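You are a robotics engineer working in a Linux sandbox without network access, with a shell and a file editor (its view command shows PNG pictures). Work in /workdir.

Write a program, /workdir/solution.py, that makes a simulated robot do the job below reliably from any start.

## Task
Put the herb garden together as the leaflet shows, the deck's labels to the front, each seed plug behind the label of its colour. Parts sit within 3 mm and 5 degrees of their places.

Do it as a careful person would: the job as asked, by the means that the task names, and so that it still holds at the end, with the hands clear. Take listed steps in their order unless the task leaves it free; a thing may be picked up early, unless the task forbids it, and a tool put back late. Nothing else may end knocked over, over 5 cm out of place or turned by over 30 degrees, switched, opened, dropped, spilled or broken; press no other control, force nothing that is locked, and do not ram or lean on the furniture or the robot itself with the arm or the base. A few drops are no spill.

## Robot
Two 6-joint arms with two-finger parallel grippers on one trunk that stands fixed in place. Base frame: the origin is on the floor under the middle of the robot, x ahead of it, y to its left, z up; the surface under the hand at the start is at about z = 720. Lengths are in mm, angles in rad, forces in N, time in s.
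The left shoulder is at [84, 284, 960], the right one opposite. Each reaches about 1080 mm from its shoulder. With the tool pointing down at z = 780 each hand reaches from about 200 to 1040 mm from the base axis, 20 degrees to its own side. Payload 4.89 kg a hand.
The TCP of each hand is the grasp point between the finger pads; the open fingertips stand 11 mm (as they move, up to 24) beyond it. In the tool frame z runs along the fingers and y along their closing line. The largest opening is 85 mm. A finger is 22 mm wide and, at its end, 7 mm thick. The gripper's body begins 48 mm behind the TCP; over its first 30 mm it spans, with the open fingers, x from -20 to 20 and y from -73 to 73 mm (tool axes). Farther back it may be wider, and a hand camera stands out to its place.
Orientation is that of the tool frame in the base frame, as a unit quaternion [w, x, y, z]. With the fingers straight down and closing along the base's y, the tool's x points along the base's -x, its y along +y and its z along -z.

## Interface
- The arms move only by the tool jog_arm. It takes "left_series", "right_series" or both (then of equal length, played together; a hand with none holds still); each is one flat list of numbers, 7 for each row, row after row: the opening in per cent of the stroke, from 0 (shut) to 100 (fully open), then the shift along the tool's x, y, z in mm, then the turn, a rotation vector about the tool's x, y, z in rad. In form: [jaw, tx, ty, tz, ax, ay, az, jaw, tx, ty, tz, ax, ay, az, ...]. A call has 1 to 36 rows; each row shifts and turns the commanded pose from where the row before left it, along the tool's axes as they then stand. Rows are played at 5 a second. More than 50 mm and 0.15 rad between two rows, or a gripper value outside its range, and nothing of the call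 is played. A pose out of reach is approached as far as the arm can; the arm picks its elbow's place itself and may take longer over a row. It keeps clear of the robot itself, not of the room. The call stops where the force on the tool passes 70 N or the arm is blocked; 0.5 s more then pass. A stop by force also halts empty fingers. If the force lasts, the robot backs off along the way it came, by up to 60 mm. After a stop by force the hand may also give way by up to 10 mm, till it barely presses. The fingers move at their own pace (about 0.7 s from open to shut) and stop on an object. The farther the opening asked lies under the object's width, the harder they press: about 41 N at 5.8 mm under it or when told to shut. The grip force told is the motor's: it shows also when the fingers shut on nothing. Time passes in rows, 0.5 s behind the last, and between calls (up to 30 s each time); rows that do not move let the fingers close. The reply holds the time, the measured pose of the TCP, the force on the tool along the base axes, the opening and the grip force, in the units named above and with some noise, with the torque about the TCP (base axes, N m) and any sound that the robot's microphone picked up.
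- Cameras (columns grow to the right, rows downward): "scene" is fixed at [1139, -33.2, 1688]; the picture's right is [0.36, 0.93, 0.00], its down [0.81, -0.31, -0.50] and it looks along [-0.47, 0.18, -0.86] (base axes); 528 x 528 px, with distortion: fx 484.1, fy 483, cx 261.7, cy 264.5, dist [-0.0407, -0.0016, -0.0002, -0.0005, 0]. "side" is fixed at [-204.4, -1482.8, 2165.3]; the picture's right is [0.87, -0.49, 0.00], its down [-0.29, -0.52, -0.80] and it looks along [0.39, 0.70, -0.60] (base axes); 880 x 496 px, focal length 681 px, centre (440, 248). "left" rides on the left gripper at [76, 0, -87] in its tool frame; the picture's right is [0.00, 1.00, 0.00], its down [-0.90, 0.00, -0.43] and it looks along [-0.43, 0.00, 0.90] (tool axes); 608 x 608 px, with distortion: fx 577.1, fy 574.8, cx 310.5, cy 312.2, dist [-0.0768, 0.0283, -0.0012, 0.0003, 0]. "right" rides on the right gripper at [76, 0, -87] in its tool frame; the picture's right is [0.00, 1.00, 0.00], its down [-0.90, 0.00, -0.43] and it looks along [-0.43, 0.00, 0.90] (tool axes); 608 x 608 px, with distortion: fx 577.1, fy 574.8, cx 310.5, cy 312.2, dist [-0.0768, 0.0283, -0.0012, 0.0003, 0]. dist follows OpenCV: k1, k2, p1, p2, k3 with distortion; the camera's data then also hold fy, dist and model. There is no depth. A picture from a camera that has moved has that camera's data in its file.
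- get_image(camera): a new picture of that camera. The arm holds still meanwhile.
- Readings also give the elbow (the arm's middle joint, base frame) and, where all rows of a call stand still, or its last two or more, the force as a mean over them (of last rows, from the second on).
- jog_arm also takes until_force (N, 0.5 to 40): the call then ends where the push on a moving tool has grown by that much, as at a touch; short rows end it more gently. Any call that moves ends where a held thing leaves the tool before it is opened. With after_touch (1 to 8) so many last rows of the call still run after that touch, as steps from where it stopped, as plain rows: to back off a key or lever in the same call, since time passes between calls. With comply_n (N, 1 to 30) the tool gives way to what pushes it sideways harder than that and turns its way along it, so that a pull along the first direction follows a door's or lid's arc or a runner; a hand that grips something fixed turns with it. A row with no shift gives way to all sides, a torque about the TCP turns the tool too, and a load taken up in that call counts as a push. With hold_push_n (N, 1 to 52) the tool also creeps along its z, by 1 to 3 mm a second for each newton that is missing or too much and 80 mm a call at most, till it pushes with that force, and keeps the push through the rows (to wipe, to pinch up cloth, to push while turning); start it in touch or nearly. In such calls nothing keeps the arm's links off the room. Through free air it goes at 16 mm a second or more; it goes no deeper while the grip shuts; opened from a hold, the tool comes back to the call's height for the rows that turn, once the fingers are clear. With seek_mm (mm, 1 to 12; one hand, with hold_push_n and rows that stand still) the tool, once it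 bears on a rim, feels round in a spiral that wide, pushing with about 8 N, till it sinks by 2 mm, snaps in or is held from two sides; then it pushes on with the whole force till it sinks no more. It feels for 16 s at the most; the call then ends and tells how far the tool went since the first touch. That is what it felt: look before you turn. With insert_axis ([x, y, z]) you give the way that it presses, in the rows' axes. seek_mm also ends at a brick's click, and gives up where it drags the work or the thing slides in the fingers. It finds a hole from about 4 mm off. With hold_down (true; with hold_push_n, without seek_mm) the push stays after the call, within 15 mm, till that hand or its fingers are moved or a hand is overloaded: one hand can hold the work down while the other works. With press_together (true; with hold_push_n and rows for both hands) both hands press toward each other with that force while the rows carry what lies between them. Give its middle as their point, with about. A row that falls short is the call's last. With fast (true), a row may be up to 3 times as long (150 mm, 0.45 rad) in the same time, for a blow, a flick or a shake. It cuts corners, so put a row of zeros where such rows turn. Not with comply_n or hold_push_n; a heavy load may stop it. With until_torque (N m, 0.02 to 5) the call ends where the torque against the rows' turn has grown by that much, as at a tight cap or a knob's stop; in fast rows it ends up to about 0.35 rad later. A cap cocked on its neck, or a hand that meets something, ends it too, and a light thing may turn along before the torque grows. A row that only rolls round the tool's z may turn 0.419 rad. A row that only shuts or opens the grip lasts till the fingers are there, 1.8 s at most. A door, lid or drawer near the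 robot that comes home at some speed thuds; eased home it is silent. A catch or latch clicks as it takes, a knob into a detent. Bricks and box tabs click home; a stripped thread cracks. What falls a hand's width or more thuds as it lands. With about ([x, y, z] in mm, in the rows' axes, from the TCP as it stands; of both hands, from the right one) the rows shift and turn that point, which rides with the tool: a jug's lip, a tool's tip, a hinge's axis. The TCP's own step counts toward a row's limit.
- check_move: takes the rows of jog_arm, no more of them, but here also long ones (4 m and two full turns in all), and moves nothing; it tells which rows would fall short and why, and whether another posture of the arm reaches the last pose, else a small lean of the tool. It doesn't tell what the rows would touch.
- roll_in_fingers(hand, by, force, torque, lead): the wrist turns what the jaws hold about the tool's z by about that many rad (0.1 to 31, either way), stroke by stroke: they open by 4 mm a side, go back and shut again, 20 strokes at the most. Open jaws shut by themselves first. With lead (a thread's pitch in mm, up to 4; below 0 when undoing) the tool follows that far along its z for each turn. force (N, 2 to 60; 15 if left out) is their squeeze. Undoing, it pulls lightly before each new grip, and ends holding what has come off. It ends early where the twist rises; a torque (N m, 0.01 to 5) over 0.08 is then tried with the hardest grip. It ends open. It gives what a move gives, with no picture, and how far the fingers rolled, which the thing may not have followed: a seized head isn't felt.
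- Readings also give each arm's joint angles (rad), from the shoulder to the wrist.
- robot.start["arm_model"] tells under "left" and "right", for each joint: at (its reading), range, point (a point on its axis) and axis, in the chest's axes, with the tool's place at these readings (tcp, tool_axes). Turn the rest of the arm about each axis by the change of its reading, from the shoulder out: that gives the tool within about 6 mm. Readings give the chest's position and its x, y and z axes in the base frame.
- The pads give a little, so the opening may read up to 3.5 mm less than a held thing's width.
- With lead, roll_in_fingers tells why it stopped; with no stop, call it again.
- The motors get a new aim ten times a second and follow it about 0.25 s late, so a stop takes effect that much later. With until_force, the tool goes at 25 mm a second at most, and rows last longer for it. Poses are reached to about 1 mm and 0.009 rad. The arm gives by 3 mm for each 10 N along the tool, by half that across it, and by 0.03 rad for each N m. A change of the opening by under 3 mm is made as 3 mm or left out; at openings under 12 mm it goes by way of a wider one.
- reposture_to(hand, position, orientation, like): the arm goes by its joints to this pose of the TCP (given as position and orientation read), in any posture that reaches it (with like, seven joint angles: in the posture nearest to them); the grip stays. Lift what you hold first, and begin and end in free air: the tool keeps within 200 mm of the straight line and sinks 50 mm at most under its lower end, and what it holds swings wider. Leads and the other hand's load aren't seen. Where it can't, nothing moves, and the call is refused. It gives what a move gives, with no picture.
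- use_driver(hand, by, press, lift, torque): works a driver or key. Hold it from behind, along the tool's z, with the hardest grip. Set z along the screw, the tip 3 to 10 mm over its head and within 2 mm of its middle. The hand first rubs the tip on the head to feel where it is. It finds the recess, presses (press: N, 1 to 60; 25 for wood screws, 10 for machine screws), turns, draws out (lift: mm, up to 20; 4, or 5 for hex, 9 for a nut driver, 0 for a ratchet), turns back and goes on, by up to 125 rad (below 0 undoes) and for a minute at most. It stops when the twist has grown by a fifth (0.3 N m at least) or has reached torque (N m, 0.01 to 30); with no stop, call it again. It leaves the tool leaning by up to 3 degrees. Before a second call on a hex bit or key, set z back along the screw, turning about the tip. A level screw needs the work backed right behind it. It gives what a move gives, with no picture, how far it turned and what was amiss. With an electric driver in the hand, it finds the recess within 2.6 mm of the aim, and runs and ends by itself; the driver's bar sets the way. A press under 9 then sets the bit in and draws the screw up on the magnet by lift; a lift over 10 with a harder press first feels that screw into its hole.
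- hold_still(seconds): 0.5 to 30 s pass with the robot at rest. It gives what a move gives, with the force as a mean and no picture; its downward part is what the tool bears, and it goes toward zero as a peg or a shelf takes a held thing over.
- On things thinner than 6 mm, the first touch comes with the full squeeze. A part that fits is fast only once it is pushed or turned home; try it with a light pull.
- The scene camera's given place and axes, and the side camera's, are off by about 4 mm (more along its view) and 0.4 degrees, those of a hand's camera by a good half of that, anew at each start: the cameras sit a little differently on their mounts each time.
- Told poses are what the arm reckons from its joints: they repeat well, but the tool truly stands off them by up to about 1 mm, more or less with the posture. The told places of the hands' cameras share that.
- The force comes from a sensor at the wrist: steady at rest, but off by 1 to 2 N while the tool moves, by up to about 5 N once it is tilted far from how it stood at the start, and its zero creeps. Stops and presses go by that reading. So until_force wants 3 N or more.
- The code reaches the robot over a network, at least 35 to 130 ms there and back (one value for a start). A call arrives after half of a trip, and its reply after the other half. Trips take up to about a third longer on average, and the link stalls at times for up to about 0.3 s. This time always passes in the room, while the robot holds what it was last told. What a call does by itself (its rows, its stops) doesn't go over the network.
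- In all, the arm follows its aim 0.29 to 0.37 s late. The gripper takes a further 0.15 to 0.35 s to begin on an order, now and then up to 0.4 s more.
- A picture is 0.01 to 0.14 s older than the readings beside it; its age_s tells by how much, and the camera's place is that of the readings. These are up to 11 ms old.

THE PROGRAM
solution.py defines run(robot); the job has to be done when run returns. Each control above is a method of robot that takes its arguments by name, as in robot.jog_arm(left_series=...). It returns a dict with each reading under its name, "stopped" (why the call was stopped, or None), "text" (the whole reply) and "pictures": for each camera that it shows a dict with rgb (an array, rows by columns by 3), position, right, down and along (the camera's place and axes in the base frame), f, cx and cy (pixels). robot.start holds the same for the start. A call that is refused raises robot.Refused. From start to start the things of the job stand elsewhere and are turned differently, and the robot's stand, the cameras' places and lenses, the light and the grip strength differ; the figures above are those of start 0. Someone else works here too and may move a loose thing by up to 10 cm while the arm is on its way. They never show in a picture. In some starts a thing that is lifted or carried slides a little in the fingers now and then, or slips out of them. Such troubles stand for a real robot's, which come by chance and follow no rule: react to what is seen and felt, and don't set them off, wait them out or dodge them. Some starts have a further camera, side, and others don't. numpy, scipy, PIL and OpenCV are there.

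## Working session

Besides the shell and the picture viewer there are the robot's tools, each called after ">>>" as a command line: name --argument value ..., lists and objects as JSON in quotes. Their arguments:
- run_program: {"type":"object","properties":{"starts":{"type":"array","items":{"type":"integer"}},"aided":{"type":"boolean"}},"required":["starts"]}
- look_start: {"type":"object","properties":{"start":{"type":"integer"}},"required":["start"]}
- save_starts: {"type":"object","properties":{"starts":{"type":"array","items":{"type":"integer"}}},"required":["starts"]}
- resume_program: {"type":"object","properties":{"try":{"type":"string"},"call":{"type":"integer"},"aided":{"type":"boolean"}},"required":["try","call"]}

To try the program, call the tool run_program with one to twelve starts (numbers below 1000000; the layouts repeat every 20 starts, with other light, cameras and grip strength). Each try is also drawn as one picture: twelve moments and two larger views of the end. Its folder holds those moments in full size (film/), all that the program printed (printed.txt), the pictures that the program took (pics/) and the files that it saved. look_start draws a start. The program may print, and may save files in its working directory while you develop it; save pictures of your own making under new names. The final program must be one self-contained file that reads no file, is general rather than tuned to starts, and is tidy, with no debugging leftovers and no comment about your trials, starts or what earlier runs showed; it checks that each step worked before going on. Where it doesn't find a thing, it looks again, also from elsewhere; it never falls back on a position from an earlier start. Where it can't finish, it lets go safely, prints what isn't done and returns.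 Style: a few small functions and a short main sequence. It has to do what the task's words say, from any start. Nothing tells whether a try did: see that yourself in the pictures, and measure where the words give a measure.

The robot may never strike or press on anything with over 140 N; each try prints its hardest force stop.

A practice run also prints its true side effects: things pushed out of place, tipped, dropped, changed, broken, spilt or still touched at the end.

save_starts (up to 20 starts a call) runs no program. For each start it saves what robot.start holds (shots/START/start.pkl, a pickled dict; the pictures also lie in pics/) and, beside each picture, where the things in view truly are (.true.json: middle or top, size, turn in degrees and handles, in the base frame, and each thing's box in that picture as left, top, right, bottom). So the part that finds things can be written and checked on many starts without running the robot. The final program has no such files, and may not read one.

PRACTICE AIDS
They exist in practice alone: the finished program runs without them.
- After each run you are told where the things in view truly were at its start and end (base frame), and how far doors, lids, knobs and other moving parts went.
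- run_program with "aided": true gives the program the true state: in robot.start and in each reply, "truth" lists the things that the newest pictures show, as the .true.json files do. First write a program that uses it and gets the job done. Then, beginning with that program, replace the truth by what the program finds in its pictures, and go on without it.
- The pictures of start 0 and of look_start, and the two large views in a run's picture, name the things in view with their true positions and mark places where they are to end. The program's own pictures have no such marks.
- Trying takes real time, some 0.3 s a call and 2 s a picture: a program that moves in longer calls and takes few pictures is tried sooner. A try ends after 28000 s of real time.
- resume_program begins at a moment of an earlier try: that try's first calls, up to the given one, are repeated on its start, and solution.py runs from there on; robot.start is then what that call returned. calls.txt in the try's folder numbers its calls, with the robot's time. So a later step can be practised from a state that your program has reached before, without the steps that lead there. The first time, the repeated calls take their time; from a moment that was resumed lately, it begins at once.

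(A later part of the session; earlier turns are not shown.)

```bash
cd /workdir && wc -l src/*.py && cat src/f_work.py
```

```text
   80 src/a_geometry.py
  112 src/b_parts.py
  247 src/c_vision.py
  139 src/d_hand.py
  184 src/e_bench.py
  453 src/f_work.py
 1215 total


# ---------------------------------------------------------------- planning a grasp

Plan = namedtuple("Plan", "cost pose opening")


def best_plan(bench, hand, plans, points, limit=99):
    """The cheapest plan under a limit, counting in how little room it leaves hand and arm on the way down."""
    best = Plan(limit, None, 0)
    for cost, pose, opening in sorted(plans, key=lambda plan: plan.cost):
        if cost > best.cost:
            break
        room = min(hand.slack(raised(pose, up), bench.wall) for up in (0, 90))
        for up in (0, 45, 90):
            room = min(room, hand.room(raised(pose, up), finger_boxes(opening), points)) if room > 1 else 0
        cost += max(12 - room, 0) ** 2 / 8
        if room > 1 and cost < best.cost:
            best = Plan(cost, pose, opening)
    return best


def grasp_at(point, width, yaw, pitch, roll=0):
    """The tool pose that has the fingertips, so far apart, on both sides of a point."""
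    return shift(*point) @ pointing(yaw, pitch, roll) @ shift(-pitch / 7, 0, -tip(width))


def standing_grasps(bench, hand, kind, pose, seat):
    """Grasps from above. Those are cheapest in which the hand also reaches the seat."""
    yaws = wrap(yaw_of(pose) + np.array([0, 180])) if kind.period else np.arange(-150, 151, 15)
    for pitch in (0, 15, -15, 30, -30):
        there = grasp_at(apply(bench.tank.pose @ seat, kind.grip), kind.width, -50 * hand.sign, pitch)
        cost = abs(pitch) / 4 + 7 * (hand.slack(raised(there, 90), bench.wall) < 15)
        for yaw in yaws:
            grasp = grasp_at(apply(pose, kind.grip), kind.width, yaw, pitch)
            yield Plan(cost + abs(yaw + 5 * hand.sign) / 60, grasp, kind.width + 14)


def leans(kind, pose):
    """Ways to take a fallen part: such that a quarter turn of the hand raises its top, or, dearer, only to carry it."""
    middle, heading = kind.middle(pose), np.degrees(np.arctan2(pose[1, 2], pose[0, 2]))
    top = middle if kind.period else np.maximum(apply(pose, kind.grip), (-np.inf, -np.inf, TABLE + 0.8 * kind.size))
    headings = [heading] if lying(pose) else range(0, 360, 30)
    if kind.period and abs(pose[2, 0]) < 0.5:
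        headings = yaw_of(pose), yaw_of(pose) + 180
    for yaw in headings:
        yield from ((0, top, yaw + 180, 40, 0), (0, top, yaw, -50, 0))
    if not kind.period:
        for side, pitch, roll in product(range(0, 360, 180 if kind.long else 30), (0, 25, -25), (0, 14, -14, 28, -28)):
            cost = 12 + 3 * bool(side % 180) + 3 * bool(side % 90) + abs(pitch) / 25 + roll ** 2 / 100
            yield from ((cost, point, heading + side, pitch, roll) for point in (middle, top)[:1 + kind.long])


def fallen_grasps(kind, pose):
    """Those grasps, as deep as the table lets the fingers go."""
    for cost, point, yaw, pitch, roll in leans(kind, pose):
        grasp = grasp_at(point, kind.width, yaw, pitch, roll)
        opening = 14 + 2 * abs(apply(inverse(grasp) @ pose, kind.points)[:, 1]).max()
        fingers = apply(grasp, np.vstack(finger_boxes(opening) + finger_boxes(min(kind.width, opening - 14))))
        spare = (fingers[:, 2].min() - TABLE - 0.5) / -grasp[2, 2]
        if spare > 0:
            yield Plan(cost + abs(wrap(yaw)) / 60, grasp @ shift(z=min(spare, 0.3 * kind.width)), opening)


def plan_grasp(bench, hand, thing, seat, slide=(0, 0, 0)):
    kind, pose = thing.kind, shift(*slide) @ thing.pose
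    plans = list(standing_grasps(bench, hand, kind, pose, seat) if upright(pose) else fallen_grasps(kind, pose))
    if kind is POST and lying(pose):
        plans += fallen_grasps(kind, pose @ END_FOR_END)
    return best_plan(bench, hand, plans, bench.obstacles(thing))


def choose(bench, kind, seat):
    """The hand and the thing of a kind that go best together."""
    def cost(pair):
        hand, thing = pair
        across = max(-hand.sign * (thing.pose[1, 3] + bench.tank.pose[1, 3]), 0)
        way = norm(place_of(hand.pose - thing.pose))
        return plan_grasp(bench, hand, thing, seat).cost + across / 200 + way / 500

    if not bench.loose(kind):
        raise Trouble(f"no {kind.name} is to be seen")
    return min(product(bench.hands, bench.loose(kind)), key=cost)


# ---------------------------------------------------------------- picking

def see(view, thing, shape):
    """Measure a thing on the table in a close picture."""
    found = fit([view], shape, thing.pose, thing.kind.play(thing.pose), 16)
    log("see", thing.kind.name, place_of(found.pose - thing.pose), found.score, off_truth(thing.kind, found.pose))
    return found


def confirm(bench, view, thing):
    """Make sure that a thing is still in its place, unless another one hides it."""
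    sight = np.linspace(place_of(view.pose), apply(thing.pose, thing.kind.grip), 20)[:-3, None]
    found = see(view, thing, thing.kind.marks if upright(thing.pose) else thing.kind.fallen)
    moved = found.score < 0.4 or norm(place_of(found.pose - thing.pose)) > 4
    if moved and norm(bench.obstacles(thing) - sight, axis=2).min() > 15:
        bench.forget(thing)


def examine(bench, hand, thing):
    """Look round a thing's place, from above and from two sides, for where and how it rests."""
    kind, spot = thing.kind, thing.kind.middle(thing.pose)
    stations = [camera_over(spot, 240 + kind.size + kind.height, yaw, pitch)
                for yaw, pitch in ((-50, 5), (0, -25), (50, 5), (50, -30), (-50, -30), (0, -40), (0, 25))]
    stations = [pose for pose in stations if hand.slack(pose, bench.wall) > 0]
    hand.jaw = 85
    views = [bench.look_from(hand, pose) for pose in stations[:3]]
    for view in views:
        view.slop = 3
        view.hide([points for other in bench.things if other is not thing for points in other.pieces()], 3)
    area = spot[:2, None] + np.array([-1, 1]) * (110 + kind.size)
    poses = views and detect(views, kind, area, hints=[thing.pose], least=0.73)
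    log("EXAMINE", kind.name, len(views), *(x for pose in poses for x in (place_of(pose - thing.pose), pose[:3, 2], off_truth(kind, pose))))
    if not poses:
        bench.forget(thing)
    thing.pose = poses[0]


def locate(bench, hand, thing, seat):
    """Measure a thing from over its grasp, and look more thoroughly if it does not stand there plainly."""
    kind, plan = thing.kind, plan_grasp(bench, hand, thing, seat)
    if upright(thing.pose) and plan.pose is not None:
        hand.jaw = plan.opening
        view = bench.look_from(hand, plan.pose @ shift(z=-90 - kind.size * bool(kind.period)))
        found = see(view, thing, kind.shape if kind is DOME else kind.marks)
        if found.score > 0.68:
            thing.pose = found.pose
            return
    examine(bench, hand, thing)


def make_room(bench, hand, thing, seat):
    """Slide the deck or the lamp, with the fingertips on it, to where the hand can take it."""
    if not upright(thing.pose):
        examine(bench, hand, thing)
    kind, others = thing.kind, bench.obstacles(thing)
    for length, angle in product((20, 35, 50, 70), (180, 225, 135, 270, 90, 315, 45, 0)):
        slide = length * turn(z=angle)[:3, 0]
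        free = all(gap(shift(*slide * share) @ thing.pose, [kind.points], others) > 8 for share in (0.5, 1))
        if free and plan_grasp(bench, hand, thing, seat, slide).cost < 3:
            break
    else:
        return
    top = (*kind.middle(thing.pose)[:2], apply(thing.pose, kind.points)[:, 2].max())
    spots = apply(thing.pose, [(0, -33, 5), (0, 21, 5)]) if kind is DECK else [top]
    plans = [Plan(abs(pitch) / 4 + abs(yaw) / 60, grasp_at(spot, 85, yaw, pitch), 85)
             for spot, pitch, yaw in product(spots, (0, 15, -15), wrap(yaw_of(thing.pose) + np.array([90, -90])))]
    touch = best_plan(bench, hand, plans, others).pose
    log("make room", kind.name, slide, touch)
    if touch is None:
        return
    hand.jaw = 85
    confirm(bench, bench.look_from(hand, touch @ shift(z=-250)), thing)
    hand.go(raised(touch, 35))
    hand.sink(touch, [6])
    confirm(bench, hand.look(), thing)
    hand.move(raised(touch, -4), step=2, until_force=4)
    hand.move(still=3, hold_push_n=10)
    hand.move(shift(*slide) @ hand.pose, step=5, still=0, hold_push_n=10)
    hand.go(raised(hand.pose, 50))
    thing.pose = shift(*slide) @ thing.pose


def check_hold(hand):
    """See that the part is still in the fingers and how it sits there now. Gives the picture of what lies behind."""
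    kind = hand.load.kind
    if not hand.holds():
        raise Trouble(f"the {kind.name} has slipped out of the hand")
    view = hand.look()
    spread = np.r_[0.3, 1, 5, np.array([0.3, 3, 0.3]) * (kind in (POST, LAMP))]
    fits = [fit([view], kind.marks, raised(hand.load.pose, -drop), spread, 16, hand.pose @ shift(z=15))
            for drop in (0, 7, 14, 21)]
    seen = max(fits, key=lambda found: found.score + 0.15 * (found is fits[0]))
    log("hold", inverse(hand.pose) @ seen.pose @ inverse(hand.hold), seen.score, hand.width, off_truth(kind, seen.pose))
    if seen.score > 0.7:
        hand.load.pose, hand.hold = seen.pose, inverse(hand.pose) @ seen.pose
    if kind is DECK and apply(inverse(hand.pose) @ seen.pose, kind.grip)[2] > tip(hand.width) + 4:
        raise Trouble("the deck has slid in the fingers and needs a new grip")
    view.hide(hand.load.pieces(), 8)
    return view


def approach(bench, hand, plan):
    hand.jaw = plan.opening
    bench.travel(hand, raised(plan.pose, 40))
    hand.sink(plan.pose, (15, 0))


def take(hand, thing, grasp):
    """Close the fingers that have come down round a thing, and lift it."""
    hand.set_jaw(max(thing.kind.width - 10, 0) if upright(thing.pose) else 0)
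    hand.load, hand.hold = thing, inverse(shift(*place_of(hand.pose - grasp)) @ grasp) @ thing.pose
    if not hand.holds():
        raise Trouble(f"the fingers have missed the {thing.kind.name}")
    hand.go(raised(hand.pose, 60), step=20)
    check_hold(hand)


def pick(bench, kind, seat):
    """Take up a thing of a kind. Tells the hand that holds it."""
    hand, thing = choose(bench, kind, seat)
    if kind.period and plan_grasp(bench, hand, thing, seat).cost > 5:
        make_room(bench, hand, thing, seat)
    locate(bench, hand, thing, seat)
    plan = plan_grasp(bench, hand, thing, seat)
    if plan.pose is None:
        raise Trouble(f"there is no room to take the {kind.name}")
    log("PICK", kind.name, hand.side, place_of(thing.pose), thing.pose[:3, 2], plan.cost, hand.angles(plan.pose))
    approach(bench, hand, plan)
    if upright(thing.pose):
        confirm(bench, hand.look(), thing)
    elif kind is POST and apply(inverse(thing.pose), place_of(plan.pose))[2] < POST.height / 2:
        thing.pose = thing.pose @ END_FOR_END
    hand.source = thing.pose
    take(hand, thing, plan.pose)
    return hand


def set_down(bench, hand, pose):
    """Lower the part in the hand to a pose on the table, and let go once it bears."""
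    goal = pose @ inverse(hand.hold)
    bench.travel(hand, raised(goal, 45))
    hand.sink(goal, [35])
    hand.move(raised(goal, -5), step=3, until_force=5)
    hand.load.pose = pose
    hand.release()


def set_aside(bench, hand):
    """Set the part down where there is room for either hand. A fallen one gets a quarter turn toward upright."""
    kind, points = hand.load.kind, bench.obstacles(hand.load)
    _, pitch, roll = hand.angles(hand.pose)
    if abs(pitch) > 35:
        pitch -= np.sign(pitch) * np.degrees(np.arccos(max(hand.load.pose[2, 2], 0)))
    xs, ys = np.arange(max(bench.near + 100, 340), bench.back - 60, 35), np.arange(bench.edge + 90, 470, 35)
    options = []
    for yaw in range(-135, 136, 45):
        rest = kind.on_table(pointing(yaw, pitch, roll * (abs(roll) > 5)) @ hand.hold)
        for x, y in product(xs, ys):
            free = min(gap(shift(x, y) @ rest, [kind.points], points), 70)
            cost = (70 - free) ** 3 / 5000 + np.hypot(x - 520, y - 100 * hand.sign) / 100 + abs(yaw) / 60
            options += [(cost, shift(x, y) @ rest)] * int(free > 15)

    def easy(hand, plans):
        return best_plan(bench, hand, plans, points, limit=3).pose is not None

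    for _, pose in sorted(options, key=lambda option: option[0]):
        tool = pose @ inverse(hand.hold)
        in_reach = hand.slack(raised(tool, 400 if kind.long else 200), bench.wall) > 0
        if in_reach and easy(hand, [Plan(0, tool, min(hand.width + 20, 85))]):
            if upright(pose) or any(easy(other, fallen_grasps(kind, pose)) for other in bench.hands):
                log("ASIDE", kind.name, place_of(pose), hand.angles(pose @ inverse(hand.hold)), pose[:3, 2], gap(pose, [kind.points], points))
                return set_down(bench, hand, pose)
    raise Trouble(f"there is no room to set the {kind.name} down")


# ---------------------------------------------------------------- fitting

def plan_seat(bench, hand, seat):
    """The best tool pose for the part in its seat, of all that the part's shape allows."""
    kind = hand.load.kind
    poses = [bench.tank.pose @ seat @ turn(z=spin) @ inverse(hand.hold) for spin in range(0, 360, kind.period or 10)]
    plans = [Plan(abs(hand.angles(pose)[0] + 5 * hand.sign) / 30, pose, kind.width + 9) for pose in poses]
    under = [thing for thing in bench.fitted() if norm((thing.home - seat)[:2, 3]) < 1]
    return best_plan(bench, hand, plans, bench.obstacles(hand.load, *under)).pose


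def measure_tank(bench, views, marks, seat):
    found = fit(views, marks, bench.tank.pose, (5, 5, 0, 0, 0, 1), 24, bench.tank.pose @ seat)
    log("aim", inverse(bench.tank.pose) @ found.pose, found.score, found.count, off_truth(TANK, found.pose))
    if found.score > 0.5:
        bench.set_tank(found.pose)
    return found.score > 0.5


def aim(bench, hand, seat):
    """Measure the tank anew, by the marks next to a seat and with the hand that brings the part."""
    kind = hand.load.kind
    marks = {DECK: HOLES, POST: HOLES, LAMP: POST_TOPS}.get(kind, FITTED_LABELS)
    stations = [(-125, -75, 100), (125, -75, 100)] if kind.period else [(30 * (kind is POST), 0, kind.depth + 35)]
    views = []
    for station in stations:
        bench.travel(hand, bench.tank.pose @ shift(*station) @ seat @ inverse(hand.hold), exact=False)
        views.append(check_hold(hand))
    if not measure_tank(bench, views, marks, seat):
        raise Trouble("the tank is no longer where it was")


def lead_deck(bench, hand):
    """Dip a back corner of the deck into the tank, bring it to the end wall and the back wall, and level it."""
    def pose(aside, back, height, roll, pitch):
        corner = shift(144 + aside, 45.5 + back, height) @ turn(x=-roll, y=pitch)
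        return bench.tank.pose @ corner @ shift(-144, -45.5) @ inverse(hand.hold)

    hand.go(pose(-3, -3, 100, 7, 2))
    for step in ((-3, -3, 84, 7, 2), (-3, -3, 75, 7, 2), (-3, -3, 65, 7, 2), (1.5, -3, 65, 7, 2),
                 (1.8, -3, 66, 7, 0), (1.5, 2.3, 66.5, 7, 0), (1.5, 2.8, 65, 0, 0)):
        check_hold(hand)
        hand.go(pose(*step), step=2, until_force=15)
        log("lead", step, inverse(pose(*step)) @ hand.pose)


def line_up(hand, pose):
    """Bring the part just over a pose. The last stages only shift it, so the play in the wrist stays as it is."""
    hand.go(raised(pose, 35) @ inverse(hand.hold))
    hand.sink(pose @ inverse(hand.hold), [15])
    if hand.load.kind.long:
        check_hold(hand)
        hand.sink(pose @ inverse(hand.hold), [11])
    for height in (7, 5, 3):
        hand.go(shift(*place_of(raised(pose, height) - hand.load.pose)) @ hand.pose, until_force=8)
        log("line", inverse(pose) @ hand.load.pose)
        if norm((pose - hand.load.pose)[:2, 3]) < 0.5:
            break


def insert(bench, hand, pose):
    """Lower the part until it bears, feeling round where it catches on a rim. Tells whether it has gone in.

    A round part may have slid in the fingers unseen, so any height will do at which it is surely past the rim.
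    """
    def proud():
        return (hand.pose - pose @ inverse(hand.hold))[2, 3]

    kind = hand.load.kind
    if kind is DECK:
        lead_deck(bench, hand)
    else:
        line_up(hand, raised(pose, kind.depth))
    low, high = (-4, 2.6) if kind.period else (-20, 0.6 * kind.depth)
    bears = hand.move(raised(hand.pose, low - 3 - proud()), step=2.5, until_force=5)
    log("insert", bool(bears), place_of(hand.pose - pose @ inverse(hand.hold)), hand.width)
    if proud() > high:
        check_hold(hand)
    if proud() > high and kind not in (DECK, POST):
        hand.move(still=3, hold_push_n=8, seek_mm=3, insert_axis=(-hand.pose[2, :3]).tolist())
        log("SEEK", place_of(hand.pose - pose @ inverse(hand.hold)))
    return bears and low < proud() < high


def work_in(bench, hand, seat):
    """Aim and insert until the part goes in, a post each time a little aside."""
    kind = hand.load.kind
    for aside in np.array([(0, 0), (0, 0), (0, 2), (0, -2), (1.7, 1), (-1.7, -1), (1.7, -1), (-1.7, 1)]):
        aim(bench, hand, seat)
        if insert(bench, hand, bench.tank.pose @ shift(*aside * (kind is POST)) @ seat):
            return
        log("CAUGHT", kind.name)
        check_hold(hand)
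    raise Trouble(f"the {kind.name} has not found its seat")


def feels_seated(hand, thing):
    """Whether the top of a part is as high as it should be, felt with the fingertips."""
    kind, (yaw, pitch, _) = thing.kind, hand.angles(hand.pose)
    hand.jaw = max(kind.width - 16, 0)
    touch = grasp_at(apply(thing.pose, (*kind.grip[:2], kind.height + abs(pitch) / 8)), hand.jaw, yaw, pitch)
    hand.go(raised(touch, 20), step=20)
    hand.move(raised(touch, -8), step=3, until_force=4)
    proud = hand.pose[2, 3] - touch[2, 3]
    log("after", proud)
    hand.go(raised(touch, 50))
    thing.pose = raised(thing.pose, max(proud, 0))
    return -4 < proud < 3


def looks_seated(bench, hand, thing, seat):
    """Whether the deck or the lamp is seen over its seat, with no corner up or down."""
    kind, view = thing.kind, bench.look_from(hand, camera_over(place_of(thing.pose), 400))
    measure_tank(bench, [view], HOLES if kind is DECK else FITTED_LABELS, seat)
    found = fit([view], kind.marks, bench.tank.pose @ seat, (2, 2, 2, 1, 1, 0.5), 8)
    thing.pose, error = found.pose, inverse(bench.tank.pose @ seat) @ found.pose
    rise = (apply(error, kind.points) - kind.points)[:, 2] / kind.depth
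    log("after", error, found.score, "rise", rise.min(), rise.max(), off_truth(kind, thing.pose))
    return found.score > 0.5 and norm(error[:2, 3]) < 3 and -0.8 < rise.min() and rise.max() < 0.43


def place(bench, hand, seat):
    """Fit the part in the hand and let go. If it does not sit, take it out again.

    A part that slips out right over its seat is checked like one that was let go there.
    """
    thing, kind = hand.load, hand.load.kind
    try:
        work_in(bench, hand, seat)
    except Trouble:
        if hand.holds() or norm((thing.pose - bench.tank.pose @ seat)[:2, 3]) > 10:
            raise
    yaw, pitch, _ = hand.angles(hand.pose)
    hand.release()
    thing.pose = bench.tank.pose @ seat
    felt = kind is LAMP or feels_seated(hand, thing)
    seen = not kind.period or looks_seated(bench, hand, thing, seat)
    if not (felt and seen):
        grasp = grasp_at(apply(thing.pose, kind.grip), kind.width, yaw, pitch)
        approach(bench, hand, Plan(0, grasp, kind.width + 10))
        take(hand, thing, grasp)
        raise Trouble(f"the {kind.name} did not sit right")
    thing.home, thing.pose = seat, bench.tank.pose @ seat
    log(snap(kind.name))


def assemble(bench, kind, seat):
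    """Bring one part from the table to its seat, by way of a free spot where it takes a new grip or the other hand."""
    for _ in range(5):
        hand = pick(bench, kind, seat)
        tool = plan_seat(bench, hand, seat) if upright(hand.source) else None
        if tool is not None:
            return place(bench, hand, inverse(bench.tank.pose) @ tool @ hand.hold)
        set_aside(bench, hand)
    raise Trouble(f"there is no room to fit the {kind.name}")


def let_go(bench):
    """Set down what a hand still holds, and forget the place of what it has lost."""
    for hand in bench.hands:
        hand.set_jaw(hand.jaw)
        with suppress(Trouble):
            if hand.holds() and hand.load.kind is POST:
                set_aside(bench, hand)
            if hand.holds():
                set_down(bench, hand, hand.source)
        if hand.holds():
            hand.move(raised(hand.pose, TABLE - hand.pose[2, 3]), step=4, until_force=5)
        if hand.load or hand.pose[2, 3] < TABLE + 300:
            bench.things = [thing for thing in bench.things if thing is not hand.load]
            hand.release()


def run(robot):
    bench, todo, failures = Bench(robot), list(LEAFLET), 0
    log(resume(bench, todo))
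    while todo and failures < 6:
        kinds = [kind for kind, _ in todo]
        try:
            if failures or not bench.ready or len(bench.loose(kinds[0])) < kinds.count(kinds[0]):
                bench.survey(kinds)
                log(snap("survey"))
            assemble(bench, *todo[0])
            todo, failures = todo[1:], 0
        except (Trouble, robot.Refused) as trouble:
            log("TROUBLE", trouble)
            print(f"Trouble: {trouble}")
            failures += 1
            let_go(bench)
    for hand in bench.hands:
        with suppress(Trouble):
            bench.travel(hand, hand.rest)
    print("Not fitted: " + ", ".join(kind.name for kind, _ in todo) if todo else "The herb garden is put together.")
```

```bash
cd /workdir && cat build.py ed.py
```

```text
"""build.py [tail.py]  -> solution.py ; 'final' strips log lines"""
import sys,glob,re
s=''.join(open(f).read() for f in sorted(glob.glob('src/*.py')))
if sys.argv[1:]==['final']:
    s=re.sub(r'(?m)^ *log\(.*\n','',s)
else:
    s+='\n'+open('devhooks.py').read()+''.join('\n'+open(f).read() for f in sys.argv[1:])
open('solution.py','w').write(s); compile(s,'solution.py','exec'); print(len(s.splitlines()),'lines')
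def sub(f,a,b):
    import glob
    f=f if '.' in f else glob.glob(f'/workdir/src/{f}_*.py')[0]
    s=open(f).read(); assert a in s,(f,a); open(f,'w').write(s.replace(a,b))
```

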